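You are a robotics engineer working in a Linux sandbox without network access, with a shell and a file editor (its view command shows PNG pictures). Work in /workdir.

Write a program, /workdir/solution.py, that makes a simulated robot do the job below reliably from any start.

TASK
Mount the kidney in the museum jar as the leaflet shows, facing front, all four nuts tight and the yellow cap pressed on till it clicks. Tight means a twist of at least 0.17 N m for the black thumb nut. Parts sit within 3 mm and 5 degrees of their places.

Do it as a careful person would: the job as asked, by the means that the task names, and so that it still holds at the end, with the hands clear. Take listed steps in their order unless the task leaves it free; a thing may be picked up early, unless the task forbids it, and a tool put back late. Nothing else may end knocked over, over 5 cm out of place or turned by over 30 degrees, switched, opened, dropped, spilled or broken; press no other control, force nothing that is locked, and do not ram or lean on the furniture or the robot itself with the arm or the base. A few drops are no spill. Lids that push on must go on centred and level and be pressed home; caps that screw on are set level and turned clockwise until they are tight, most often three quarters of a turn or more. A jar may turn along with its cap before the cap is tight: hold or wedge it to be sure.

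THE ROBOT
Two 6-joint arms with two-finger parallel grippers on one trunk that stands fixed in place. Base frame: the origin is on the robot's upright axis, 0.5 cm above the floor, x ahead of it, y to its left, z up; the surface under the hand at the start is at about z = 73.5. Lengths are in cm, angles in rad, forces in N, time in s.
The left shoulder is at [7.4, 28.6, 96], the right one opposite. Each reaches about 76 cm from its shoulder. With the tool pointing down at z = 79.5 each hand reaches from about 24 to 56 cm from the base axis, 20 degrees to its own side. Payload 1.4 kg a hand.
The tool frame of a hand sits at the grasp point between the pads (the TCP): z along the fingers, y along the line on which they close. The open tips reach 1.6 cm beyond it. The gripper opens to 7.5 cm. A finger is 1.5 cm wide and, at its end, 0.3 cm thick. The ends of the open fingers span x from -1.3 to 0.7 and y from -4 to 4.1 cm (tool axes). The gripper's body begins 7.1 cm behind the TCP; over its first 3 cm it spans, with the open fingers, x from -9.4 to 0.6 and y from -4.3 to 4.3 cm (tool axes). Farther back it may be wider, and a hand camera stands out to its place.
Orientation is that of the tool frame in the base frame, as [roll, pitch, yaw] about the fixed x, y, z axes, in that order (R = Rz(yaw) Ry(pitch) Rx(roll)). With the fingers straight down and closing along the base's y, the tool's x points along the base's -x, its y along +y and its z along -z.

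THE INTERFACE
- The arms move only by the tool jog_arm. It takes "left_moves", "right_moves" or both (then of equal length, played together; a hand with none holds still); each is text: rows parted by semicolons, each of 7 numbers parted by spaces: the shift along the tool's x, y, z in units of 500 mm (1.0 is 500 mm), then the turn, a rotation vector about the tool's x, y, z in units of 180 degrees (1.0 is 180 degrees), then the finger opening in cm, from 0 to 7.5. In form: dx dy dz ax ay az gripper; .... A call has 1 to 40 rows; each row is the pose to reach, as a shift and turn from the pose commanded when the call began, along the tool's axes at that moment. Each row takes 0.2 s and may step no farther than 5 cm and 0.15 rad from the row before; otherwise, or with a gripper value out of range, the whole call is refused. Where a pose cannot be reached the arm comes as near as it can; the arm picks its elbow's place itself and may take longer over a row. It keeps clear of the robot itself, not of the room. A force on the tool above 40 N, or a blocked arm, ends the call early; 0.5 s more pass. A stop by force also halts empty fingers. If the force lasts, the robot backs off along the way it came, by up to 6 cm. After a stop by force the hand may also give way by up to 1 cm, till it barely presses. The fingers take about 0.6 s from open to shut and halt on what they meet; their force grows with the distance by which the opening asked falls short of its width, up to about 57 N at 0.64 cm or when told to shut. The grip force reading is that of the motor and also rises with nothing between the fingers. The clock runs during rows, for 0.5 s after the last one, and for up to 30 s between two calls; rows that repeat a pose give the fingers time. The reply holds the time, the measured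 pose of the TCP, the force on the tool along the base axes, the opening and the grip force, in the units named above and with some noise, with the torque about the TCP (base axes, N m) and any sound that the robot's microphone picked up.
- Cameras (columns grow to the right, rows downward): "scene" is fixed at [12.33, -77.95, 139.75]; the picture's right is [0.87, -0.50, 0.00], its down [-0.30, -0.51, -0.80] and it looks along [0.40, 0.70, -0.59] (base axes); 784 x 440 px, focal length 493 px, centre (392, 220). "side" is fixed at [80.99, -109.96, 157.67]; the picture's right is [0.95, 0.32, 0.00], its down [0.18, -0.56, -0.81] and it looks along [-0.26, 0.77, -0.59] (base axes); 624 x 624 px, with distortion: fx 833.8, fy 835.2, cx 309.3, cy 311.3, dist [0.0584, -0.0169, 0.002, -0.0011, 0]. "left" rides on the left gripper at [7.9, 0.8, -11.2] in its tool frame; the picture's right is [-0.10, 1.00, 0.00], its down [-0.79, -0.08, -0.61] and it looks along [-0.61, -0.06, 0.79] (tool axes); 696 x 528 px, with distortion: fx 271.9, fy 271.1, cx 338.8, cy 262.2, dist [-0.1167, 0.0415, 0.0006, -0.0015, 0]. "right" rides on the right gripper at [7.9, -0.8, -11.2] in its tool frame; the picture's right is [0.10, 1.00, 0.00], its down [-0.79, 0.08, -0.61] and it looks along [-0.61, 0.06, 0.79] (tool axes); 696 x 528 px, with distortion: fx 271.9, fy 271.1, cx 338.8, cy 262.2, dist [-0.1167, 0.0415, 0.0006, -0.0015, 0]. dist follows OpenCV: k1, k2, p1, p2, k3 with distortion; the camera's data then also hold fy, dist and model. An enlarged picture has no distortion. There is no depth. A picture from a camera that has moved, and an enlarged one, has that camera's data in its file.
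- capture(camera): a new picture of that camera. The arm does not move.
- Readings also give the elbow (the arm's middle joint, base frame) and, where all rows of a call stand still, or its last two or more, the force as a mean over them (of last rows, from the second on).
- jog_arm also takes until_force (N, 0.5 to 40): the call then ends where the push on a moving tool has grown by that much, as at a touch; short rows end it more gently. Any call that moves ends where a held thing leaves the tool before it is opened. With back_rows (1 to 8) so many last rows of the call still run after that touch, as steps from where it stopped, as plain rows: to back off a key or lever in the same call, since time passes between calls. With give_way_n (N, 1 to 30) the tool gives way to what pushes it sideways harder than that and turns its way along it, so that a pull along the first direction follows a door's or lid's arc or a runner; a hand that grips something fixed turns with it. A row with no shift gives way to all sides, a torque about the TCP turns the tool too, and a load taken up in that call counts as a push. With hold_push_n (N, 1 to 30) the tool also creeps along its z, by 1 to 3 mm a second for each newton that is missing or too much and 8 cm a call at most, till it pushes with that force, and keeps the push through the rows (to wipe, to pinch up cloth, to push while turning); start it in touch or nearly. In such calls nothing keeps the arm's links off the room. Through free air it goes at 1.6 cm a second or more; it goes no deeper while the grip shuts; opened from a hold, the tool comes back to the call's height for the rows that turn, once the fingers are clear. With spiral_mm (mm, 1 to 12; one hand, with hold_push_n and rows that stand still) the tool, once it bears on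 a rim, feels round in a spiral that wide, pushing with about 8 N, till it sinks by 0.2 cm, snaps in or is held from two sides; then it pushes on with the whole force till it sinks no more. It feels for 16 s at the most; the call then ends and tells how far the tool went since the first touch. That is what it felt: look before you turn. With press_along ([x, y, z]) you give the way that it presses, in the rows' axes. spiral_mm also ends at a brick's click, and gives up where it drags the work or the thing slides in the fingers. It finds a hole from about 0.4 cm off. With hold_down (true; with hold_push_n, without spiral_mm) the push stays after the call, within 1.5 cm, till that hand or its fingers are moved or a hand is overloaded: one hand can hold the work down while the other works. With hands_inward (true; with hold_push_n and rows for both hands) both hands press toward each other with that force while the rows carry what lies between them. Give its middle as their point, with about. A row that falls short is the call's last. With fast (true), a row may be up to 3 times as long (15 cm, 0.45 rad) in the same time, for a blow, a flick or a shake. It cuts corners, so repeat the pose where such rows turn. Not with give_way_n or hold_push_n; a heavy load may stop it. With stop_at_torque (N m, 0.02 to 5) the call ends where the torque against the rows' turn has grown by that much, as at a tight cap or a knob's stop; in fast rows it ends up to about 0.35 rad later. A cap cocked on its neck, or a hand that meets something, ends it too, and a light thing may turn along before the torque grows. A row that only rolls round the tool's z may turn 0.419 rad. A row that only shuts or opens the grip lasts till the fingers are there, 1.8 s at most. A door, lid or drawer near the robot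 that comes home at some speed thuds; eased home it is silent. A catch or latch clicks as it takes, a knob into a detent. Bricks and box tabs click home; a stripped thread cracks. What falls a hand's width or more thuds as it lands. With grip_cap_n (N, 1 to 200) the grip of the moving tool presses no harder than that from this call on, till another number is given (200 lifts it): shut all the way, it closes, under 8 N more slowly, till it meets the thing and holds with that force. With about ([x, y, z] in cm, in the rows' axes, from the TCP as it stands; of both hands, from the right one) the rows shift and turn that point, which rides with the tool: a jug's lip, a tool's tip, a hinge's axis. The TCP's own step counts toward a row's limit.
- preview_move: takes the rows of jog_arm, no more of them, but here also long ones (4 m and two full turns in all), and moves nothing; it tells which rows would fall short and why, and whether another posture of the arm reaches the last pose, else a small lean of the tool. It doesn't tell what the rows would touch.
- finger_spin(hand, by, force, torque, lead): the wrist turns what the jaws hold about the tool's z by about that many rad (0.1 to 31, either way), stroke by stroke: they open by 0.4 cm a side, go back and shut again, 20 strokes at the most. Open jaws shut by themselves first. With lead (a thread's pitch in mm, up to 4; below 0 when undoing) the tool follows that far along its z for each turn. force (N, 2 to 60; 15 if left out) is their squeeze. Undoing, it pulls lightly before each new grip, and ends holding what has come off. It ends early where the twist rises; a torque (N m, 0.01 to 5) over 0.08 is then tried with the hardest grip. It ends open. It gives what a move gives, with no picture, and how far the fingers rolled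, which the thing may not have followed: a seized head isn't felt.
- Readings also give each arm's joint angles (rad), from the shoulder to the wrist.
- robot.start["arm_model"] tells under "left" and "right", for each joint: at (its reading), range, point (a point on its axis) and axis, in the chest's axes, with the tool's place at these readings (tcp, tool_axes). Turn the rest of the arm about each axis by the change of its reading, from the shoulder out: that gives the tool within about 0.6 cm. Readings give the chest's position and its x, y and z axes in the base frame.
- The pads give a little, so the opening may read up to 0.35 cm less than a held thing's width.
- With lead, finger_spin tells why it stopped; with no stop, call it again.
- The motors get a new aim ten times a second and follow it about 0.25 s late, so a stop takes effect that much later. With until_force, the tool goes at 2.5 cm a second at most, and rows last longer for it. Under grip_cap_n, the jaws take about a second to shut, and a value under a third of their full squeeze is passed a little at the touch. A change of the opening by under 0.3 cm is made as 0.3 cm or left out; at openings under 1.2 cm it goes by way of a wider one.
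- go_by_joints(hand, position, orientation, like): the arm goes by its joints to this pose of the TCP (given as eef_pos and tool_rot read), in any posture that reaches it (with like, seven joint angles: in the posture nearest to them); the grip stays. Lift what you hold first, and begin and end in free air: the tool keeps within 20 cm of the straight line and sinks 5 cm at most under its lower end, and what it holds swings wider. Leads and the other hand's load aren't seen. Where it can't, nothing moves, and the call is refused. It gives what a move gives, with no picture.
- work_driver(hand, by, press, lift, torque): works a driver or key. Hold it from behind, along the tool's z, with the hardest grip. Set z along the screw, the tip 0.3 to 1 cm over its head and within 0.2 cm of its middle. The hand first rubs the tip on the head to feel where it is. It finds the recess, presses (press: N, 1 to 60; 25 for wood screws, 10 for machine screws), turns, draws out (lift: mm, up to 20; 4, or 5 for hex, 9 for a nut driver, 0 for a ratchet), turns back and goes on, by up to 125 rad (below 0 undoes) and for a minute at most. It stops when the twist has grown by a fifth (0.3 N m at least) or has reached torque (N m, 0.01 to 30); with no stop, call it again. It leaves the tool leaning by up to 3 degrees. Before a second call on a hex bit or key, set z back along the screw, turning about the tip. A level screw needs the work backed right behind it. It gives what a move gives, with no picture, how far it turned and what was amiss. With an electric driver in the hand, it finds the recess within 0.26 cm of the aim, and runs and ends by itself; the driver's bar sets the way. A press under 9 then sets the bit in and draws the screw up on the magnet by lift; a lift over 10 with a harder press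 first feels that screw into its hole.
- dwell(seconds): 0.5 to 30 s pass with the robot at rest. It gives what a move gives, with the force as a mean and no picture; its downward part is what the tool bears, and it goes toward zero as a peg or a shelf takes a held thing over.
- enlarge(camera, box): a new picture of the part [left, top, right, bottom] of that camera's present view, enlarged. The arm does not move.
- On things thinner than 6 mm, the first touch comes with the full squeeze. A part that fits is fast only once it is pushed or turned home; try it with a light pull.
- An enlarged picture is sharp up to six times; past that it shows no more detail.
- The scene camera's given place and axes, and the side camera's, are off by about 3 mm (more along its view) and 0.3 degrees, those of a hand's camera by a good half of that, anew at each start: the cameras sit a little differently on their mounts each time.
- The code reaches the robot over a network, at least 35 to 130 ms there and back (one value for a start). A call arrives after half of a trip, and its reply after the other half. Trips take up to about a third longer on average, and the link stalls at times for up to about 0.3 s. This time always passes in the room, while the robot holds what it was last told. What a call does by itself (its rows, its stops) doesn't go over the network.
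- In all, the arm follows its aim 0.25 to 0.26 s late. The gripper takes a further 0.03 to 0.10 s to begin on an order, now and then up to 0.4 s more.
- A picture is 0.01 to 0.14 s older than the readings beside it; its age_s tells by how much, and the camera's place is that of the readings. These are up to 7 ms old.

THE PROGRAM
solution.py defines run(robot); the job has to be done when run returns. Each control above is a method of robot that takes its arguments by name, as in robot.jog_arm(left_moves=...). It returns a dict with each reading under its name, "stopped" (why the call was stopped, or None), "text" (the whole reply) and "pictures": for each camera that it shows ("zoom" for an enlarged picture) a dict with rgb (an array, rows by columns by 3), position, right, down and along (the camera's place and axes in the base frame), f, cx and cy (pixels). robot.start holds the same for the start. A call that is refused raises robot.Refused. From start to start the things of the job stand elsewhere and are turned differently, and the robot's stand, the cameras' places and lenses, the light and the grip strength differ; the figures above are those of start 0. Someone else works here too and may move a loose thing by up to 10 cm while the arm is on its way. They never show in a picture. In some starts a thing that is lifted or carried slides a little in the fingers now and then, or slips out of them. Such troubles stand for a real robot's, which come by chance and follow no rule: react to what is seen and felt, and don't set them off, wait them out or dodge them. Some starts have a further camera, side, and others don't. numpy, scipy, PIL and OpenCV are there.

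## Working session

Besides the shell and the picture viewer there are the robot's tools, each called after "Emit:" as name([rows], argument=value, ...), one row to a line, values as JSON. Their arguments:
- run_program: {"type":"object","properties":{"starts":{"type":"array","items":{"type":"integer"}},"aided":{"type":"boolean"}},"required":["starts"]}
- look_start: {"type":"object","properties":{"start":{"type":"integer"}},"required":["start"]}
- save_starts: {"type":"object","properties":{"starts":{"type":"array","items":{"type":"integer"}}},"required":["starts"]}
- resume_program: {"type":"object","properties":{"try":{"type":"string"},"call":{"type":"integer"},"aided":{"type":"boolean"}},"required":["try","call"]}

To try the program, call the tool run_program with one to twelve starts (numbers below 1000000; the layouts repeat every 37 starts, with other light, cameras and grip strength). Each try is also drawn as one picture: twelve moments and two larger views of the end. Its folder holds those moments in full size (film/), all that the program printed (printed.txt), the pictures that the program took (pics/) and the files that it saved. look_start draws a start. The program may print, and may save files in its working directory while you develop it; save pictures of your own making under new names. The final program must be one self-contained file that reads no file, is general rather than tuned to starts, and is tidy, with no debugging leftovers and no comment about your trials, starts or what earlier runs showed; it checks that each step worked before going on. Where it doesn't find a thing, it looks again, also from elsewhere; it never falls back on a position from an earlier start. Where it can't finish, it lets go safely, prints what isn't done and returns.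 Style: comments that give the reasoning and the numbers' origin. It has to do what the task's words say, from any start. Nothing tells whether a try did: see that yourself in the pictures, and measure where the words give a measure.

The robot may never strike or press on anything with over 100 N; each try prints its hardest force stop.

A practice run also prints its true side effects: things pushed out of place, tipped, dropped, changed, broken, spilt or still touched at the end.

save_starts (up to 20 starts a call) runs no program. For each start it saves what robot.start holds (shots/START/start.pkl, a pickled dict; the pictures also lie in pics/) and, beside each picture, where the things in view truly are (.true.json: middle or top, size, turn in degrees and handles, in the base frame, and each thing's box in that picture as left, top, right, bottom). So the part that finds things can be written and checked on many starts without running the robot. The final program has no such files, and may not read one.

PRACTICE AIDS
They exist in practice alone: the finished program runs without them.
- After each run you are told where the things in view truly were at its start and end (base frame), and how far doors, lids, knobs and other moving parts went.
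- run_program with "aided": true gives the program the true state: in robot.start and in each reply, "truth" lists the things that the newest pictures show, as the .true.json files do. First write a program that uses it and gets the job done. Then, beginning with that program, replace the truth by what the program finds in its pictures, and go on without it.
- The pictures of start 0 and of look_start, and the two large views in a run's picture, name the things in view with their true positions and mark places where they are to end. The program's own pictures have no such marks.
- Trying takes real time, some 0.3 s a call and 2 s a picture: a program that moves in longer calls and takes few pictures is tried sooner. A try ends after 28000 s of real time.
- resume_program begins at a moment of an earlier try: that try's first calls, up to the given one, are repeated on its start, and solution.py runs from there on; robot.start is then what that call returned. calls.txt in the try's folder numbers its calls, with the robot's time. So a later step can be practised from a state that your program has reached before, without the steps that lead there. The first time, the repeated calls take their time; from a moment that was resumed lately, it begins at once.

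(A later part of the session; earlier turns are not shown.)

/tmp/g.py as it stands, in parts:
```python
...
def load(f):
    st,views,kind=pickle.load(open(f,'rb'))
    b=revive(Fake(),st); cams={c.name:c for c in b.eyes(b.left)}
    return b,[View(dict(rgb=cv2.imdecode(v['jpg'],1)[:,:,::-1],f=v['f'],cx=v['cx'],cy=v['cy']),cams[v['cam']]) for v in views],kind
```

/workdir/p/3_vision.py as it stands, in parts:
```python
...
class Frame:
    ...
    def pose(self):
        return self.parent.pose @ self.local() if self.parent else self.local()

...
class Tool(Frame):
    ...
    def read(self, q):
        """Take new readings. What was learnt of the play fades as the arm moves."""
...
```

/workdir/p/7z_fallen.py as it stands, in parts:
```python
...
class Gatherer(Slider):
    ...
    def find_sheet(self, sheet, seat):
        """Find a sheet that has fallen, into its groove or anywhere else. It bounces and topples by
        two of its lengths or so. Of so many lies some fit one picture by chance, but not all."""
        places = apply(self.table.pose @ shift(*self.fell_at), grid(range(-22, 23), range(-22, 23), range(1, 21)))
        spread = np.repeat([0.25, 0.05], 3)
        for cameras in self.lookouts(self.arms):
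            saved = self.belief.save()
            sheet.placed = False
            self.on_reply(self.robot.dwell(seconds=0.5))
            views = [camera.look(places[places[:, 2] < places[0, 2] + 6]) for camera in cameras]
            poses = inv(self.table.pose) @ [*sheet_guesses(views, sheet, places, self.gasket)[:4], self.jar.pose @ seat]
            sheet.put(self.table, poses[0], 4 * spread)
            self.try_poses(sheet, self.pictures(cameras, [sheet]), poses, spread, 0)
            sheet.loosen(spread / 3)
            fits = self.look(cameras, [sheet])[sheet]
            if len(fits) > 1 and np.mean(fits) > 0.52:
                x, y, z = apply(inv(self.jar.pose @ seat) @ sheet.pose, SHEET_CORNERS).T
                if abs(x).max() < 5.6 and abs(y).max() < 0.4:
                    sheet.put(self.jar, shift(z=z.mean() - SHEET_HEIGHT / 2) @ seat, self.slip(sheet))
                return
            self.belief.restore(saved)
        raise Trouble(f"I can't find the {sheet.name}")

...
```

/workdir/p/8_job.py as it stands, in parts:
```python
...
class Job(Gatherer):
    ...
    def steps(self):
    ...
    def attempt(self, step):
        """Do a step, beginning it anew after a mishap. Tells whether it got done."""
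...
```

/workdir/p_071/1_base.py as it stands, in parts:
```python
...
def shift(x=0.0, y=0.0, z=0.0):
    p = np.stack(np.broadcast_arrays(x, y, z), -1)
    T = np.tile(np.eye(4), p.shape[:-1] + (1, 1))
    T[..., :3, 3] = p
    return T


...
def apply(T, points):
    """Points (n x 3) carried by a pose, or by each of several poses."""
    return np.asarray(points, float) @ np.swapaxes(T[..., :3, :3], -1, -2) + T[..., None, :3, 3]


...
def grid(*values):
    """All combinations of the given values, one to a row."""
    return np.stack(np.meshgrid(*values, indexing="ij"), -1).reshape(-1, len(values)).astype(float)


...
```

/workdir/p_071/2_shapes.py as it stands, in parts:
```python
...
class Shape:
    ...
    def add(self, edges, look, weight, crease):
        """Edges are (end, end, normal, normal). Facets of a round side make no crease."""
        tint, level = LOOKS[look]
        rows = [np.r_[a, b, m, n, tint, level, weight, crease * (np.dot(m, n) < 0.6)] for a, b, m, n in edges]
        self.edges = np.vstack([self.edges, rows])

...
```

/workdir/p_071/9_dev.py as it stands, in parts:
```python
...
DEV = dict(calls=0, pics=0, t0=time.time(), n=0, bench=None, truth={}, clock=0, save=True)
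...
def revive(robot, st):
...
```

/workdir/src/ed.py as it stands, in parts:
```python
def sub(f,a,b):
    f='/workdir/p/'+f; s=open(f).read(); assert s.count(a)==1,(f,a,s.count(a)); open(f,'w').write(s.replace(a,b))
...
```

```bash
cd /workdir && python - <<'E'
import sys; sys.path.insert(0,'src')
from ed import *
sub('7z_fallen.py', """        places = apply(self.table.pose @ shift(*self.fell_at), grid(range(-22, 23), range(-22, 23), range(1, 21)))
""", """        around = grid(range(-22, 23), range(-22, 23), np.arange(1, 21, 1.5))
        places = apply(self.table.pose @ shift(*self.fell_at), around)
""")
E
grep -n "def trace" -A14 p/8_job.py | head -20; cat runs/074_start4/printed.txt | head -20; tail -5 runs/074_start4/calls.txt; ls runs/074_start4; cat p/6_hands.py
```

```text
319:    def trace(self, thing, arm):
320-        """Look whether a part that has slipped out has dropped onto its seat. A sheet in the jar
321-        shows too badly for that from here."""
322-        self.fell_at, self.makeshift, thing.placed = thing.pose[:2, 3], False, False
323-        self.upset |= {thing, self.cap, *self.nuts}
324-        for parent, T in self.landings * (thing not in (self.plate, self.mount)):
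325-            if parent is self.jar and norm((parent.pose @ T)[:2, 3] - self.fell_at) < 2:
326-                saved = self.belief.save()
327-                thing.put(parent, T, self.slip(thing))
328-                if found(self.look(self.eyes(arm), self.group(thing))[thing]):
329-                    return
330-                self.belief.restore(saved)
331-
332-    def set_upright(self, fitting):
333-        for arm in self.arms:
late drop kidney mount
Mishap: test drop
Traceback (most recent call last):
  File "solution.py", line 2736, in run
    part(robot, 0, 4)
    ~~~~^^^^^^^^^^^^^
  File "solution.py", line 2701, in part
    if not b.attempt(step): print('FAILED', name); break
           ~~~~~~~~~^^^^^^
  File "solution.py", line 2692, in attempt
    return _attempt(s, step)
  File "solution.py", line 2536, in attempt
    step()
    ~~~~^^
  File "solution.py", line 2478, in <lambda>
    yield "the kidney mount in the front groove", lambda: self.fit_sheet(self.mount)
213 256.7 s jog_arm
214 257.9 s dwell
215 258.0 s enlarge
216 258.1 s enlarge
217 258.3 s enlarge
calls.txt
cp_02.pkl
cp_03.pkl
film
film.png
g01_gasket.pkl
g02_holder.pkl
g03_jar.pkl
g04_lid.pkl
g05_cap.pkl
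g06_nut.pkl
g07_nut.pkl
g08_nut.pkl
g09_nut.pkl
log.txt
o001_l.jpg
o001_r.jpg
o001_s.jpg
o002_l.jpg
o002_r.jpg
o002_s.jpg
o003_l.jpg
o003_r.jpg
o003_s.jpg
o004_l.jpg
o004_r.jpg
o004_s.jpg
o005_l.jpg
o005_r.jpg
o005_s.jpg
o006_l.jpg
o006_r.jpg
o006_s.jpg
o007_l.jpg
o007_r.jpg
o007_s.jpg
o008_l.jpg
o008_r.jpg
o008_s.jpg
o009_l.jpg
o009_r.jpg
o009_s.jpg
o010_l.jpg
o011_l.jpg
o012_l.jpg
o013_l.jpg
o014_l.jpg
o014_r.jpg
o014_s.jpg
o015_l.jpg
o015_r.jpg
o015_s.jpg
o016_l.jpg
o017_l.jpg
o018_l.jpg
o018_r.jpg
o018_s.jpg
o019_l.jpg
o019_r.jpg
o019_s.jpg
o020_l.jpg
o020_r.jpg
o020_s.jpg
o021_l.jpg
o022_l.jpg
o023_l.jpg
o023_r.jpg
o023_s.jpg
o024_l.jpg
o024_r.jpg
o024_s.jpg
o025_l.jpg
o025_r.jpg
o025_s.jpg
o026_l.jpg
o026_r.jpg
o026_s.jpg
o027_l.jpg
o027_r.jpg
o027_s.jpg
o028_l.jpg
o028_r.jpg
o028_s.jpg
o029_l.jpg
o029_r.jpg
o029_s.jpg
pics
printed.txt
s001.pkl
s002.pkl
s003.pkl
s004.pkl
s005.pkl
s006.pkl
s007.pkl
s008.pkl
s009.pkl
s010.pkl
s011.pkl
s012.pkl
s013.pkl
s014.pkl
s015.pkl
s016.pkl
s017.pkl
s018.pkl
s019.pkl
s020.pkl
s021.pkl
s022.pkl
s023.pkl
s024.pkl
s025.pkl
s026.pkl
s027.pkl
s028.pkl
s029.pkl
solution.py
# ---------------------------------------------------------------------------
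# Handling: taking a thing, bringing it over its seat, and lowering it.
# ---------------------------------------------------------------------------

@dataclass
class Fitting:
    """How a part goes onto the jar. Heights count from its seat."""
    things: list           # any of these will do
    grips: np.ndarray      # tool poses on the part
    width: float           # of the part between the fingers
    force: float
    seats: np.ndarray      # the part's poses on the jar, all equally good
    keys: np.ndarray       # points of the part that have to meet their places
    entry: float           # the height at which it can first catch on something
    free: float            # the height at which it is let go
    rest: float = 0.0      # the height at which it then lies
    spots: tuple = ()      # where it can be pushed down if it sticks


ANY_TURN = turn("z", np.arange(0, 360, 12) * DEG)


def round_grips(height, short=0.0, step=4):
    """Grips on an upright round thing from every side, with the pads so far short of its axis."""
    heading, lean = grid(np.arange(-180, 180, 1.5 * step) * DEG, np.arange(20, 61, step) * DEG).T
    return turn("z", heading) @ shift(-short, 0, height) @ leaning(0, lean)


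def merit_of(grips, ease):
    """Ease is worth having up to 3; beyond that, the more upright and the nearer the middle the better."""
    return np.where(ease > 0.1, ease.clip(None, 3) - np.arccos(-grips[:, 2, 2]) - 0.15 * norm(grips[:, :2, 3]), -np.inf)


class Handler(Bench):
    EASY = 0.7         # the ease that leaves room for the corrections of a fine move
    SPARE = 1.8        # how much wider than a thing the fingers open
    RISE = 3.5         # the height from which they come down on it; the holder's slots are 2.6 deep

    def __init__(self, robot):
        super().__init__(robot)
        self.landings = []     # where the held part came from and where it goes, each as (parent, pose)

    def comfort(self, arm, poses, opening=None, ignoring=(), spare=0.0):
        """For each pose its ease, cut down where the arm has little clearance beyond `spare`."""
        q, ease = arm.solve(poses)
        reached = ease > 0
        if reached.any():
            room = self.room(arm, q[reached], opening, (*ignoring, self.table, self.other(arm)), load=False)
            ease[reached] = np.minimum(ease[reached], 4 * (room - spare))
        return ease

    def from_above(self, arm, thing, poses, ease):
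        """The ease of poses at a thing, cut down where the arm has less than 4 cm of room to come down to them."""
        ease, fair = np.minimum(ease, arm.solve(shift(z=self.RISE) @ poses)[1]), ease > 0
        if fair.any():
            above = arm.solve(shift(z=[[self.RISE], [2 * self.RISE]]) @ poses[fair])[0]
            room = self.room(arm, above, 4.0, [thing, self.table, self.other(arm)], load=False).min(0)
            ease[fair] = np.minimum(ease[fair], 1.6 * np.sqrt(room.clip(0.5, None) - 0.5))
        return ease

    def ease_at_jar(self, arm, fitting, jar, holder):
        """For each grip, its ease in fitting the part with the jar and the holder at these poses.
        One of the two may be an array of poses."""
        heights = np.array([fitting.free, fitting.entry + 1.5])
        tools = shift(z=heights)[:, None, None] @ fitting.seats[:, None] @ fitting.grips
        ease = arm.solve(jar[..., None, None, None, :, :] @ tools)[1].min(-3)
        if fitting.things == [self.plate]:      # the hand's camera hangs low, and the mount still stands beside the jar
            on_mount = (inv(holder @ self.mount.value) @ jar)[..., None, None, :, :] @ tools[0]
            clear = box_distance(apply(on_mount, CAMERA_BALLS[:, :3]), self.mount.shape.boxes) - CAMERA_BALLS[:, 3]
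            ease = np.minimum(ease, clear.min(-1) - 0.3)
        return ease.max(-2)

    def ease_of_taking(self, arm, thing, fitting):
        poses = thing.pose @ fitting.grips
        return self.from_above(arm, thing, poses, self.comfort(arm, poses, fitting.width + self.SPARE, [thing], 0.1))

    def best_grip(self, fitting):
        """The ease, arm, thing and grip that serve best both to take the part and to fit it."""
        options = []
        for arm in self.arms:
            at_jar = self.ease_at_jar(arm, fitting, self.jar.pose, self.holder.pose)
            for thing in fitting.things:
                ease = np.minimum(at_jar, self.ease_of_taking(arm, thing, fitting))
                merit = merit_of(fitting.grips, ease)
                options.append((merit.max(), ease[merit.argmax()], arm, thing, fitting.grips[merit.argmax()]))
        return max(options, key=lambda option: option[0])[1:]

    def pinch(self, arm, thing, width, force, more=0.35):
        """Shut the fingers on a thing. Their pads give, so the opening reads a little under its width."""
        arm.fingers(0, force)
        if not max(width - 0.45, 0.08) < arm.width < width + more:
            raise Trouble(f"the fingers shut to {arm.width:.2f} cm on the {thing.name}")

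    def fetch(self, fitting):
        """Take up a part so that it can be fitted. Returns the arm that holds it."""
        ease, arm, thing, grip = self.best_grip(fitting)
        log('grip', arm.side, ease, short(grip))
        if ease <= 0.1:
            raise Trouble(f"neither hand can bring the {thing.name} to the jar")
        self.take_up(arm, thing, grip, fitting)
        return arm

    def take_up(self, arm, thing, grip, fitting, heights=(RISE, 0.4)):
        """Come down on a part from above, looking from these heights, shut the fingers on it and lift it."""
        arm.fingers(fitting.width + self.SPARE)
        self.travel(arm, shift(z=self.RISE) @ thing.pose @ grip, [thing.pose @ grip])
        for height in heights:
            arm.settle(shift(z=height) @ thing.pose @ grip, within=0.12)
            self.confirm(self.group(thing)[:1], [arm.camera])
        arm.settle(thing.pose @ grip)
        T = inv(arm.pose) @ thing.pose
        self.pinch(arm, thing, fitting.width, fitting.force)
        log('shut', arm.width)
        self.landings = [(thing.parent, thing.value)]
        thing.put(arm.tool, T, self.slip(thing))
        arm.held = thing
        arm.glide(shift(z=self.RISE) @ arm.pose, 1.0)

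    def set_down(self, arm):
        """Put a held part back where it came from, and let go: only a little at first, lest it roll."""
        if arm.held:
            parent, T = self.landings[0]
            tool = parent.pose @ T @ inv(arm.held.value)
            self.travel(arm, shift(z=self.RISE) @ tool)
            arm.settle(shift(z=self.RISE) @ tool, within=0.12)
            arm.glide(tool, 0.7)
            arm.held.put(parent, T, self.slip(arm.held))
            arm.held = None
        for _ in range(2):
            arm.fingers(min(arm.width + 0.6, 7.5))
        self.withdraw(arm)

    def on_top(self, places):
        """Whether places lie where the kit is spread round the jar: inside the table's edges, short of the leaflet."""
        x, y = (places - self.jar.pose[:2, 3]).T
        return (-15 < x) & (x < 18) & (-33 < y) & (y < 25)

    def slip(self, thing):
        """How far a thing may shift and turn in the fingers unnoticed. A sheet stays flat between them."""
        if thing in (self.plate, self.mount):
            return np.array([0.2, 0.06, 0.2, 0.012, 0.04, 0.01])
        return np.array([0.2, 0.2, 0.2, 0.04, 0.04, 0 if thing.round else 0.04])

    def offset(self, thing, seat):
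        """How far a thing is shifted and turned from its seat on the jar."""
        return gap(self.jar.pose @ seat, thing.pose)

    def over(self, arm, seat, height):
        """The tool pose that holds the thing at a height over its seat."""
        return self.jar.pose @ shift(z=height) @ seat @ inv(arm.held.value)

    def inspect(self, arm, thing, seat, fitting):
        """Look at a part and at the top of the jar round its seat."""
        around = np.vstack([apply(self.jar.pose @ seat @ shift(*d), fitting.keys)
                            for d in grid(both(1.5), both(1.5), fitting.entry + np.array([-2.5, 0.5]))])
        self.confirm([thing, self.jar], self.eyes(arm), np.vstack([around, apply(thing.pose, thing.shape.points)]))
        log('inspect', self.offset(thing, seat) * [1, 1, 1, 57, 57, 57], 'doubt %.3f' % self.belief.doubt(thing, self.jar, fitting.keys))

    def align(self, arm, seat, fitting, height, within):
        """By sight, bring the key points of the held part to a height straight over their places."""
        thing, keys = arm.held, fitting.keys
        for _ in range(4):
            arm.settle(self.over(arm, seat, height), apply(thing.value, keys), within)
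            thing.loosen(self.slip(thing) / 4)
            self.inspect(arm, thing, seat, fitting)
            miss = apply(inv(self.jar.pose @ seat) @ thing.pose, keys) - keys
            if norm(miss[:, :2]).max() < 2 * within and abs(miss[:, 2] - height).max() < 0.25:
                return

    def lower(self, arm, seat, fitting):
        """Lower the held part by steps, and tell whether it came all the way. The arm is soft, so a part
        that catches merely stays behind; it is then rubbed lightly toward its place till it sinks."""
        thing, height = arm.held, fitting.entry
        while height > fitting.free - 0.2:
            height = max(height - (0.35 if height > fitting.entry - 1.3 else 1.2), fitting.free - 0.2)
            arm.kick(self.over(arm, seat, height))
            log('lower %.2f' % height, self.offset(thing, seat) * [1, 1, 1, 57, 57, 57])
            for rubs in range(6):
                x, y, z = self.offset(thing, seat)[:3]
                if z < max(height, fitting.free) + 0.3:
                    break
                if rubs == 5:      # when nearly down, the fingertips have met the jar: the part drops the rest
                    return z < min(fitting.free + 1, fitting.entry - 1.3)
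                arm.kick(self.over(arm, seat @ shift(-0.6 * x, -0.6 * y), z), [0, 0, -0.7 - 0.15 * rubs])
                log('  rub', self.offset(thing, seat) * [1, 1, 1, 57, 57, 57])
        return True

    def place(self, arm, fitting):
        """Put the held part on its seat and let go. The arm trembles by about a millimetre as it
        moves, which is as much as the parts allow: one that catches is lifted and tried again."""
        thing = arm.held
        ease = np.min([self.comfort(arm, self.over(arm, fitting.seats, fitting.entry + 1.5)),
                       self.comfort(arm, self.over(arm, fitting.seats, fitting.free), spare=-0.6)], 0)
        seat = fitting.seats[ease.argmax()]
        self.landings[1:] = [(self.jar, shift(z=fitting.rest) @ seat)]
        later = [self.over(arm, seat, height) for height in (fitting.entry, fitting.free)]
        self.travel(arm, self.over(arm, seat, fitting.entry + 1.5), later)
        mouth = apply(self.jar.pose @ shift(z=fitting.entry) @ seat, fitting.keys)
        self.watch(self.other(arm), np.vstack([mouth + d for d in grid(both(0.8), both(0.8), [0.3])]),
                   mouth.mean(0) - arm.camera.pose[:3, 3], later, (15 if thing.round else 30) * DEG)
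        self.align(arm, seat, fitting, fitting.entry + 1.0, 0.15)
        for _ in range(8):
            self.align(arm, seat, fitting, fitting.entry + 0.3, 0.08)
            arm.settle(self.over(arm, seat, fitting.entry + 0.3), apply(thing.value, fitting.keys), 0.07)
            if self.lower(arm, seat, fitting):
                break
            arm.glide(self.over(arm, seat, fitting.entry + 0.4))
            thing.loosen(self.slip(thing))
        else:
            raise Trouble(f"the {thing.name} won't go down")
        arm.fingers(fitting.width + 0.65)
        thing.put(*self.landings[1], [0.05, 0.05, 0.3, 0.02, 0.02, 0 if thing.round else 0.01])
        arm.held = None
        self.withdraw(arm)
        self.inspect(arm, thing, seat, fitting)

    def point_at(self, thing, spot, grips, opening, force):
        """Bring a hand just over a spot on a thing, in one of some poses round it, such that it can press
        down there with a force. Returns the arm, and the pose at which it touches."""
        def at_spot():
            return shift(*apply(thing.pose, [spot])[0])

        poses, options = at_spot() @ grips, []
        for arm in self.arms:
            q = arm.solve(poses)[0]
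            told = q + [arm.wind_up(posture, [0, 0, -force]) for posture in q]
            ease = np.min([self.comfort(arm, shift(z=1.5) @ poses, opening, spare=0.5), arm.solve(arm.pose_at(told))[1],
                           self.comfort(arm, poses, opening, self.things)], 0)
            merit = merit_of(grips, self.from_above(arm, thing, poses, ease))
            options.append((merit.max(), arm, grips[merit.argmax()]))
        merit, arm, grip = max(options, key=lambda option: option[0])
        if merit == -np.inf:
            raise Trouble(f"neither hand can press on the {thing.name}")
        arm.fingers(opening, 20)
        self.travel(arm, shift(z=1.5) @ at_spot() @ grip)
        for cameras in self.eyes(arm), [arm.camera]:
            self.confirm([thing], cameras)
            arm.settle(shift(z=0.4) @ at_spot() @ grip, [inv(grip)[:3, 3]])
        return arm, at_spot() @ grip

    def press(self, thing, fitting, spot, most):
        """Press down on a spot of a part, harder and harder till it snaps home or the force is at
        its most, then see where it sits. Tells whether it snapped."""
        arm, tool = self.point_at(thing, spot, round_grips(PAD_HEIGHT - 0.15), 0, most)
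        self.heard, force, snapped = "", 0, False
        for height in 0.3, 0.2, 0.12, 0.05:      # a knock could make it latch before it is all the way down
            arm.kick(shift(z=height) @ tool)
        while force < most and not snapped and norm((tool - arm.pose)[:2, 3]) < 0.8:
            force += 2
            arm.kick(tool, [0, 0, -force])
            snapped = bool(re.search("snap|click", self.heard))
            log('press', force, (arm.pose - tool)[:3, 3], arm.force)
        self.withdraw(arm)
        thing.loosen(self.slip(thing))
        self.inspect(arm, thing, fitting.seats[0], fitting)
        return snapped

    def withdraw(self, arm):
        """Lift a hand out from among the things: straight up if it can, else drawing back as well."""
        back = unit((arm.shoulder.pose - arm.pose)[:2, 3])
        poses = np.array([shift(*back * b, up) @ arm.pose for up in (self.RISE, 2) for b in (0, 0.7, -0.7, 2, -2)])
        arm.back_off(poses[arm.solve(poses)[1].clip(None, 0.1).argmax()])
```

```bash
cd /workdir && for s in 0 2 4 6 12 14 18 20; do d=runs/074_start$s; f=$(ls $d/s[0-9]*.pkl | tail -1); echo $s $(head -1 $d/printed.txt) $f $(python -c "
import pickle;print(pickle.load(open('$f','rb'))[0]['calls'])"); done; ls runs | grep 074
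cat > t12.py <<'E'
import warnings; warnings.simplefilter('ignore')
import glob
def run(robot):
    # pick the run whose last saved state has the same joint readings
    best = None
    for d in glob.glob('/workdir/runs/074_start*'):
        f = sorted(glob.glob(d + '/s[0-9]*.pkl'))[-1]; st = pickle.load(open(f, 'rb'))[0]
        e = abs(st['last']['clock'] - robot.start['clock']) if 'clock' in robot.start else None
        if best is None or e < best[0]: best = e, st, d
    print(best[0], best[2])
    b = revive(robot, best[1])
    sheet = b.plate if not b.plate.known else b.mount
    b.fell_at = b.jar.pose[:2, 3]
    if glob.glob(best[2] + '/cp_drop.pkl'):
        c = revive(robot, best[2] + '/cp_drop.pkl'); at = (c.plate if sheet is b.plate else c.mount).pose[:2, 3]
        b = revive(robot, best[1]); b.fell_at = at; sheet = b.plate if not b.plate.known else b.mount
    first = 2 if sheet is b.plate else 3
    DEV['step'] = first - 1
    for name, step in list(b.steps())[first:5]:
        if not b.attempt(step): print('FAILED', name); break
E
./mk t12.py; tail -12 runs/074_start4/calls.txt
```

```text
0 drop kidney mount 14 49 runs/074_start0/s028.pkl 219
2 drop blue plate 47 44 runs/074_start2/s021.pkl 116
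4 late drop kidney mount runs/074_start4/s029.pkl 211
6 late drop blue plate runs/074_start6/s023.pkl 158
12 late drop kidney mount runs/074_start12/s036.pkl 252
14 drop kidney mount 34 40 runs/074_start14/s034.pkl 243
18 drop blue plate 41 45 runs/074_start18/s021.pkl 113
20 drop blue plate 25 40 runs/074_start20/s021.pkl 125
074_start0
074_start10
074_start12
074_start14
074_start16
074_start18
074_start2
074_start20
074_start22
074_start4
074_start6
074_start8
206 251.7 s enlarge
207 251.9 s enlarge
208 253.6 s dwell
209 253.8 s enlarge
210 253.9 s enlarge
211 254.1 s enlarge
212 255.7 s jog_arm
213 256.7 s jog_arm
214 257.9 s dwell
215 258.0 s enlarge
216 258.1 s enlarge
217 258.3 s enlarge
```

Emit:
resume_program(try="074_start4", call=211)

```text
start 4: the program ran to its end; ended at 315 s after 56 calls; force stops 0; side effects: none; picture: runs/075_start4/film.png
truly, at the start (base frame, cm): blue backing plate middle [64.5, 33.5, 80.6], turned -89.0 degrees; kidney mount middle [57.4, 33.4, 80.6], turned -89.0 degrees; red fibre gasket middle [39.6, 35.5, 75.8], turned -43.0 degrees; clear jar lid middle [60.5, -10.9, 75.6], turned -92.0 degrees; black thumb nut middle [39.5, -3.1, 74.9], turned 3.0 degrees; black thumb nut middle [35.7, -12.3, 74.9], turned 26.0 degrees; black thumb nut middle [48.3, -7.5, 74.9], turned 14.0 degrees; black thumb nut middle [41.2, -9.3, 74.9], turned 32.0 degrees; yellow filler cap middle [40.1, -17.1, 75.0], turned 80.0 degrees; museum jar middle [51.3, 9.1, 82.6], turned -75.0 degrees; gasket rest middle [39.6, 35.5, 74.9], turned -43.0 degrees; plate holder middle [60.9, 33.5, 75.9], turned -89.0 degrees
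truly, at the end (base frame, cm): blue backing plate middle [53.2, 9.5, 82.0], turned -75.0 degrees; kidney mount middle [50.7, 8.9, 82.0], turned -75.0 degrees; red fibre gasket middle [39.6, 35.5, 75.8], turned -43.0 degrees; clear jar lid middle [60.5, -10.9, 75.6], turned -92.0 degrees; black thumb nut middle [39.5, -3.1, 74.9], turned 3.0 degrees; black thumb nut middle [35.7, -12.3, 74.9], turned 26.0 degrees; black thumb nut middle [48.3, -7.5, 74.9], turned 14.0 degrees; black thumb nut middle [41.2, -9.3, 74.9], turned 32.0 degrees; yellow filler cap middle [40.1, -17.1, 75.0], turned 80.0 degrees; plate holder middle [61.3, 33.3, 75.9], turned -90.0 degrees; gasket rest middle [39.6, 35.5, 74.9], turned -43.0 degrees; museum jar middle [51.3, 9.0, 82.6], turned -75.0 degrees
0.5 /workdir/runs/074_start4
```

```bash
cd /workdir && cut -c1-220 runs/075_start4/log.txt | head -30
```

```text
[211 190s] ===== STEP 3 the kidney mount in the front groove clock 0 MB 86
[211 190s] CHECKPOINT 03
[217 196s] merits [2.68 2.57 2.43 2.33 2.18 2.18]
[221 201s] o029 2.4s l:0.65 r:0.09 s:0.10 kidney (51.47 9.88 2.86 | -4.5 3.9 -71.7) d0.67
[221 201s] o030 0.4s l:0.72 r:0.70 s:0.62 kidney (51.61 9.10 2.23 | 0.6 0.1 -74.4) d0.17
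[221 204s] o031 2.6s l:0.01 r:0.03 s:0.45 kidney (51.43 8.42 13.80 | 173.6 3.7 -73.5) d0.28
[221 206s] o032 2.4s l:0.69 r:0.51 s:0.59 kidney (52.85 10.39 13.46 | 179.6 0.2 104.9) d0.27
[221 207s] o033 0.8s l:0.72 r:0.70 s:0.62 kidney (51.74 9.03 2.23 | 0.6 0.1 -74.4) d0.09
[221 207s] lies [19.46 28.42 17.38 22.62 28.29]
[225 213s] o034 0.4s l:0.74 r:0.69 s:0.61 kidney (51.61 9.10 2.21 | 0.5 0.1 -74.4) d0.02
[225 213s] ===== STEP 4 putting the holder back clock 270.8 MB 177
[225 213s] CHECKPOINT 04
[225 214s] plan holder -1.8586751686078165 -0.0 (array([  0.79,   0.16, -27.88]), 'left', '(-5.00 -4.00 3.40 | -180.0 34.0 -90.0)')
[234 221s] o035 0.2s l:0.90 holder (60.48 33.16 -0.00 | 0.0 -0.0 -61.0) d0.03
[237 223s] o036 0.2s l:0.90 holder (60.49 33.16 -0.00 | 0.0 -0.0 -61.1) d0.01
[242 226s] o037 0.2s l:0.90 holder (60.50 33.16 -0.00 | 0.0 -0.0 -61.1) d0.01
[247 230s] o038 0.2s l:0.87 holder (60.50 33.16 -0.00 | 0.0 -0.0 -61.1) d0.01
[250 233s] slide 0.6 0.5 of 3.5 (-0.05 0.11 -0.08 | -0.2 -0.0 -4.2) 2.79 [-0.05 -0.15  0.09]
[251 234s] slide 1.2 1.1 of 3.5 (-0.07 0.22 -0.09 | -0.3 -0.0 -8.8) 2.79 [0.07 0.06 0.1 ]
[252 235s] slide 1.8 1.7 of 3.5 (-0.02 0.27 -0.09 | -0.4 -0.0 -13.6) 2.81 [-0.06  0.06  0.08]
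[253 236s] slide 2.4 2.3 of 3.5 (-0.03 0.32 -0.09 | -0.6 -0.2 -18.4) 2.81 [ 0.09 -0.08  0.08]
[254 237s] slide 3.0 2.9 of 3.5 (0.02 0.48 -0.07 | -0.5 -0.2 -23.4) 2.81 [-0.12  0.21  0.14]
[255 238s] slide 3.6 3.4 of 3.5 (0.07 0.54 -0.13 | -0.7 -0.1 -28.0) 2.81 [-0.19  0.17  0.15]
[259 242s] o039 0.4s s:0.84 r:0.84 l:0.92 holder (61.14 33.31 -0.00 | 0.0 0.0 -87.5) d0.14
[260 244s] slide 3.9 3.6 of 3.5 (0.20 0.64 -0.06 | -0.7 -0.2 -30.0) 2.81 [0.   0.03 0.04]
[267 250s] o040 0.4s l:0.93 r:0.85 s:0.85 holder (61.18 33.36 -0.00 | 0.0 0.0 -89.5) d0.09
[267 250s] plan holder -0.041634277439366436 -0.0 False
```

Emit:
resume_program(try="074_start6", call=158)

```text
start 6: the program ran to its end; ended at 310 s after 121 calls; force stops 0; side effects: none; picture: runs/076_start6/film.png
truly, at the start (base frame, cm): blue backing plate middle [70.9, 27.8, 80.3], turned -88.0 degrees; kidney mount middle [63.8, 27.6, 80.3], turned -88.0 degrees; red fibre gasket middle [48.0, 32.0, 75.5], turned -72.0 degrees; clear jar lid middle [59.3, -14.0, 75.3], turned -98.0 degrees; black thumb nut middle [38.3, -8.7, 74.6], turned 0.0 degrees; black thumb nut middle [41.7, -15.2, 74.6], turned -18.0 degrees; black thumb nut middle [40.2, 2.7, 74.6], turned -66.0 degrees; black thumb nut middle [45.4, -4.9, 74.6], turned 8.0 degrees; yellow filler cap middle [40.2, -22.4, 74.7], turned 103.0 degrees; gasket rest middle [48.0, 32.0, 74.6], turned -72.0 degrees; museum jar middle [55.9, 9.0, 82.2], turned -90.0 degrees; plate holder middle [67.3, 27.7, 75.6], turned -88.0 degrees
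truly, at the end (base frame, cm): blue backing plate middle [57.8, 9.0, 81.7], turned -90.0 degrees; kidney mount middle [55.4, 9.0, 81.7], turned -90.0 degrees; red fibre gasket middle [48.0, 32.0, 75.5], turned -72.0 degrees; clear jar lid middle [59.3, -14.0, 75.3], turned -98.0 degrees; black thumb nut middle [38.3, -8.7, 74.6], turned 0.0 degrees; black thumb nut middle [41.7, -15.2, 74.6], turned -18.0 degrees; black thumb nut middle [40.2, 2.7, 74.6], turned -66.0 degrees; black thumb nut middle [45.4, -4.9, 74.6], turned 8.0 degrees; yellow filler cap middle [40.2, -22.4, 74.7], turned 103.0 degrees; plate holder middle [67.3, 28.0, 75.6], turned -90.0 degrees; gasket rest middle [48.0, 32.0, 74.6], turned -72.0 degrees; museum jar middle [55.9, 9.0, 82.2], turned -90.0 degrees
0.19999999999998863 /workdir/runs/074_start6
```

Emit:
resume_program(try="074_start12", call=252)

```text
start 12: the program ran to its end; ended at 285 s after 14 calls; force stops 0; side effects: none; picture: runs/077_start12/film.png
truly, at the start (base frame, cm): blue backing plate middle [67.2, 10.8, 79.7], turned -82.0 degrees; kidney mount middle [60.2, 9.9, 79.7], turned -82.0 degrees; red fibre gasket middle [41.3, 19.0, 74.9], turned -108.0 degrees; clear jar lid middle [47.4, -32.7, 74.7], turned 79.0 degrees; black thumb nut middle [30.9, -13.2, 74.0], turned -36.0 degrees; black thumb nut middle [34.8, -19.4, 74.0], turned 64.0 degrees; black thumb nut middle [39.6, -18.9, 74.0], turned 159.0 degrees; black thumb nut middle [37.5, -25.9, 74.0], turned -46.0 degrees; yellow filler cap middle [33.0, -38.9, 74.1], turned -37.0 degrees; museum jar middle [50.8, -7.3, 81.7], turned -102.0 degrees; gasket rest middle [41.3, 19.0, 74.0], turned -108.0 degrees
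truly, at the end (base frame, cm): blue backing plate middle [51.6, -7.4, 81.1], turned -90.0 degrees; kidney mount middle [49.1, -7.3, 81.1], turned -90.0 degrees; red fibre gasket middle [41.3, 19.0, 74.9], turned -108.0 degrees; clear jar lid middle [47.4, -32.7, 74.7], turned 79.0 degrees; black thumb nut middle [30.9, -13.2, 74.0], turned -36.0 degrees; black thumb nut middle [34.8, -19.4, 74.0], turned 64.0 degrees; black thumb nut middle [39.6, -18.9, 74.0], turned 159.0 degrees; black thumb nut middle [37.5, -25.9, 74.0], turned -46.0 degrees; yellow filler cap middle [33.0, -38.9, 74.1], turned -37.0 degrees; gasket rest middle [41.3, 19.0, 74.0], turned -108.0 degrees; museum jar middle [49.7, -7.3, 81.7], turned -90.0 degrees
0.30000000000001137 /workdir/runs/074_start12
```

Emit:
resume_program(try="074_start2", call=116)

```text
start 2: the program ran to its end; ended at 1869 s after 1326 calls; force stops 0; side effects: none; picture: runs/078_start2/film.png
truly, at the start (base frame, cm): blue backing plate middle [64.3, 24.2, 79.4], turned -83.0 degrees; kidney mount middle [57.3, 23.4, 79.4], turned -83.0 degrees; red fibre gasket middle [40.3, 19.0, 74.6], turned -92.0 degrees; clear jar lid middle [62.9, -30.3, 74.4], turned -54.0 degrees; black thumb nut middle [42.1, -4.7, 73.7], turned 30.0 degrees; black thumb nut middle [35.4, -24.3, 73.7], turned -110.0 degrees; black thumb nut middle [50.9, -17.0, 73.7], turned -13.0 degrees; black thumb nut middle [43.4, -12.8, 73.7], turned -28.0 degrees; yellow filler cap middle [42.7, -28.0, 73.8], turned -36.0 degrees; gasket rest middle [40.3, 19.0, 73.7], turned -92.0 degrees; museum jar middle [54.3, -0.4, 81.4], turned -90.0 degrees; plate holder middle [60.7, 23.8, 74.7], turned -83.0 degrees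; molar tooth middle [60.4, -59.7, 76.3], turned -90.0 degrees
truly, at the end (base frame, cm): blue backing plate middle [56.2, -0.4, 89.5], turned -89.0 degrees; kidney mount middle [57.0, 22.2, 79.4], turned -72.0 degrees; red fibre gasket middle [40.3, 19.0, 74.6], turned -92.0 degrees; clear jar lid middle [62.9, -30.3, 74.4], turned -54.0 degrees; black thumb nut middle [42.1, -4.7, 73.7], turned 30.0 degrees; black thumb nut middle [35.4, -24.3, 73.7], turned -110.0 degrees; black thumb nut middle [50.9, -17.0, 73.7], turned -13.0 degrees; black thumb nut middle [43.4, -12.8, 73.7], turned -28.0 degrees; yellow filler cap middle [42.7, -28.0, 73.8], turned -36.0 degrees; gasket rest middle [40.3, 19.0, 73.7], turned -92.0 degrees; molar tooth middle [60.4, -59.7, 76.3], turned -90.0 degrees; incisor tooth middle [60.4, -65.5, 76.6], turned -90.0 degrees; plate holder middle [60.4, 23.2, 74.7], turned -72.0 degrees; canine tooth middle [67.0, -59.6, 76.9], turned -90.0 degrees
0.19999999999998863 /workdir/runs/074_start18
Mishap: I can't find the blue plate
Mishap: I can't find the holder or the jar or the lid
Mishap: I can't find the holder or the jar or the lid
Mishap: I can't find the holder or the jar or the lid
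Mishap: I can't find the holder or the jar or the lid
FAILED the blue plate in the rear groove
```

Emit:
resume_program(try="074_start14", call=243)

```text
start 14: the program ran to its end; ended at 402 s after 121 calls; force stops 0; side effects: none; picture: runs/079_start14/film.png
truly, at the start (base frame, cm): blue backing plate middle [69.9, 15.8, 81.2], turned -103.0 degrees; kidney mount middle [63.0, 17.4, 81.2], turned -103.0 degrees; red fibre gasket middle [51.5, 26.3, 76.4], turned -115.0 degrees; clear jar lid middle [65.5, -34.3, 76.2], turned -104.0 degrees; black thumb nut middle [45.0, -3.0, 75.5], turned -33.0 degrees; black thumb nut middle [34.5, -21.7, 75.5], turned -77.0 degrees; black thumb nut middle [39.9, -3.6, 75.5], turned -16.0 degrees; black thumb nut middle [36.7, -14.6, 75.5], turned -13.0 degrees; yellow filler cap middle [43.3, -32.5, 75.6], turned 107.0 degrees; museum jar middle [56.5, -1.3, 83.2], turned -102.0 degrees; gasket rest middle [51.5, 26.3, 75.5], turned -115.0 degrees
truly, at the end (base frame, cm): blue backing plate middle [57.3, -1.2, 82.6], turned -83.0 degrees; kidney mount middle [54.8, -1.7, 82.6], turned -82.0 degrees; red fibre gasket middle [51.5, 26.3, 76.4], turned -115.0 degrees; clear jar lid middle [65.5, -34.3, 76.2], turned -104.0 degrees; black thumb nut middle [45.0, -3.0, 75.5], turned -33.0 degrees; black thumb nut middle [34.5, -21.7, 75.5], turned -77.0 degrees; black thumb nut middle [39.9, -3.6, 75.5], turned -16.0 degrees; black thumb nut middle [36.7, -14.6, 75.5], turned -13.0 degrees; yellow filler cap middle [43.3, -32.5, 75.6], turned 107.0 degrees; plate holder middle [67.3, 16.3, 76.5], turned -104.0 degrees; gasket rest middle [51.5, 26.3, 75.5], turned -115.0 degrees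; museum jar middle [55.3, -1.6, 83.2], turned -83.0 degrees
0.30000000000001137 /workdir/runs/074_start14
```

Emit:
resume_program(try="074_start18", call=113)

```text
start 18: the program ran to its end; ended at 312 s after 148 calls; force stops 0; side effects: none; picture: runs/080_start18/film.png
truly, at the start (base frame, cm): blue backing plate middle [67.7, 11.7, 80.5], turned -75.0 degrees; kidney mount middle [60.9, 9.8, 80.5], turned -75.0 degrees; red fibre gasket middle [42.1, 13.2, 75.7], turned -107.0 degrees; clear jar lid middle [37.7, -6.7, 75.5], turned -104.0 degrees; black thumb nut middle [45.4, -31.3, 74.8], turned 156.0 degrees; black thumb nut middle [29.2, -28.4, 74.8], turned -9.0 degrees; black thumb nut middle [47.0, -20.6, 74.8], turned -39.0 degrees; black thumb nut middle [52.5, -26.2, 74.8], turned 15.0 degrees; yellow filler cap middle [37.6, -24.5, 74.9], turned -173.0 degrees; molar tooth middle [44.3, -66.5, 77.4], turned -103.0 degrees; incisor tooth middle [43.0, -72.2, 77.7], turned -103.0 degrees; canine tooth middle [50.8, -68.0, 78.0], turned -103.0 degrees; gasket rest middle [42.1, 13.2, 74.8], turned -107.0 degrees; premolar tooth middle [41.7, -77.8, 77.6], turned -103.0 degrees; molar tooth middle [49.4, -73.7, 77.4], turned -103.0 degrees; tooth holder middle [45.6, -75.7, 75.9], turned -103.0 degrees
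truly, at the end (base frame, cm): blue backing plate middle [53.3, -7.4, 81.9], turned -91.0 degrees; kidney mount middle [50.8, -7.5, 81.9], turned -91.0 degrees; red fibre gasket middle [42.1, 13.2, 75.7], turned -107.0 degrees; clear jar lid middle [37.7, -6.7, 75.5], turned -104.0 degrees; black thumb nut middle [45.4, -31.3, 74.8], turned 156.0 degrees; black thumb nut middle [29.2, -28.4, 74.8], turned -9.0 degrees; black thumb nut middle [47.0, -20.6, 74.8], turned -39.0 degrees; black thumb nut middle [52.5, -26.2, 74.8], turned 15.0 degrees; yellow filler cap middle [37.6, -24.5, 74.9], turned -173.0 degrees; museum jar middle [51.4, -7.4, 82.5], turned -91.0 degrees; plate holder middle [63.9, 10.7, 75.8], turned -75.0 degrees; gasket rest middle [42.1, 13.2, 74.8], turned -107.0 degrees; leaflet middle [79.7, -40.0, 87.4], turned -94.0 degrees
0.20000000000001705 /workdir/runs/074_start18
```

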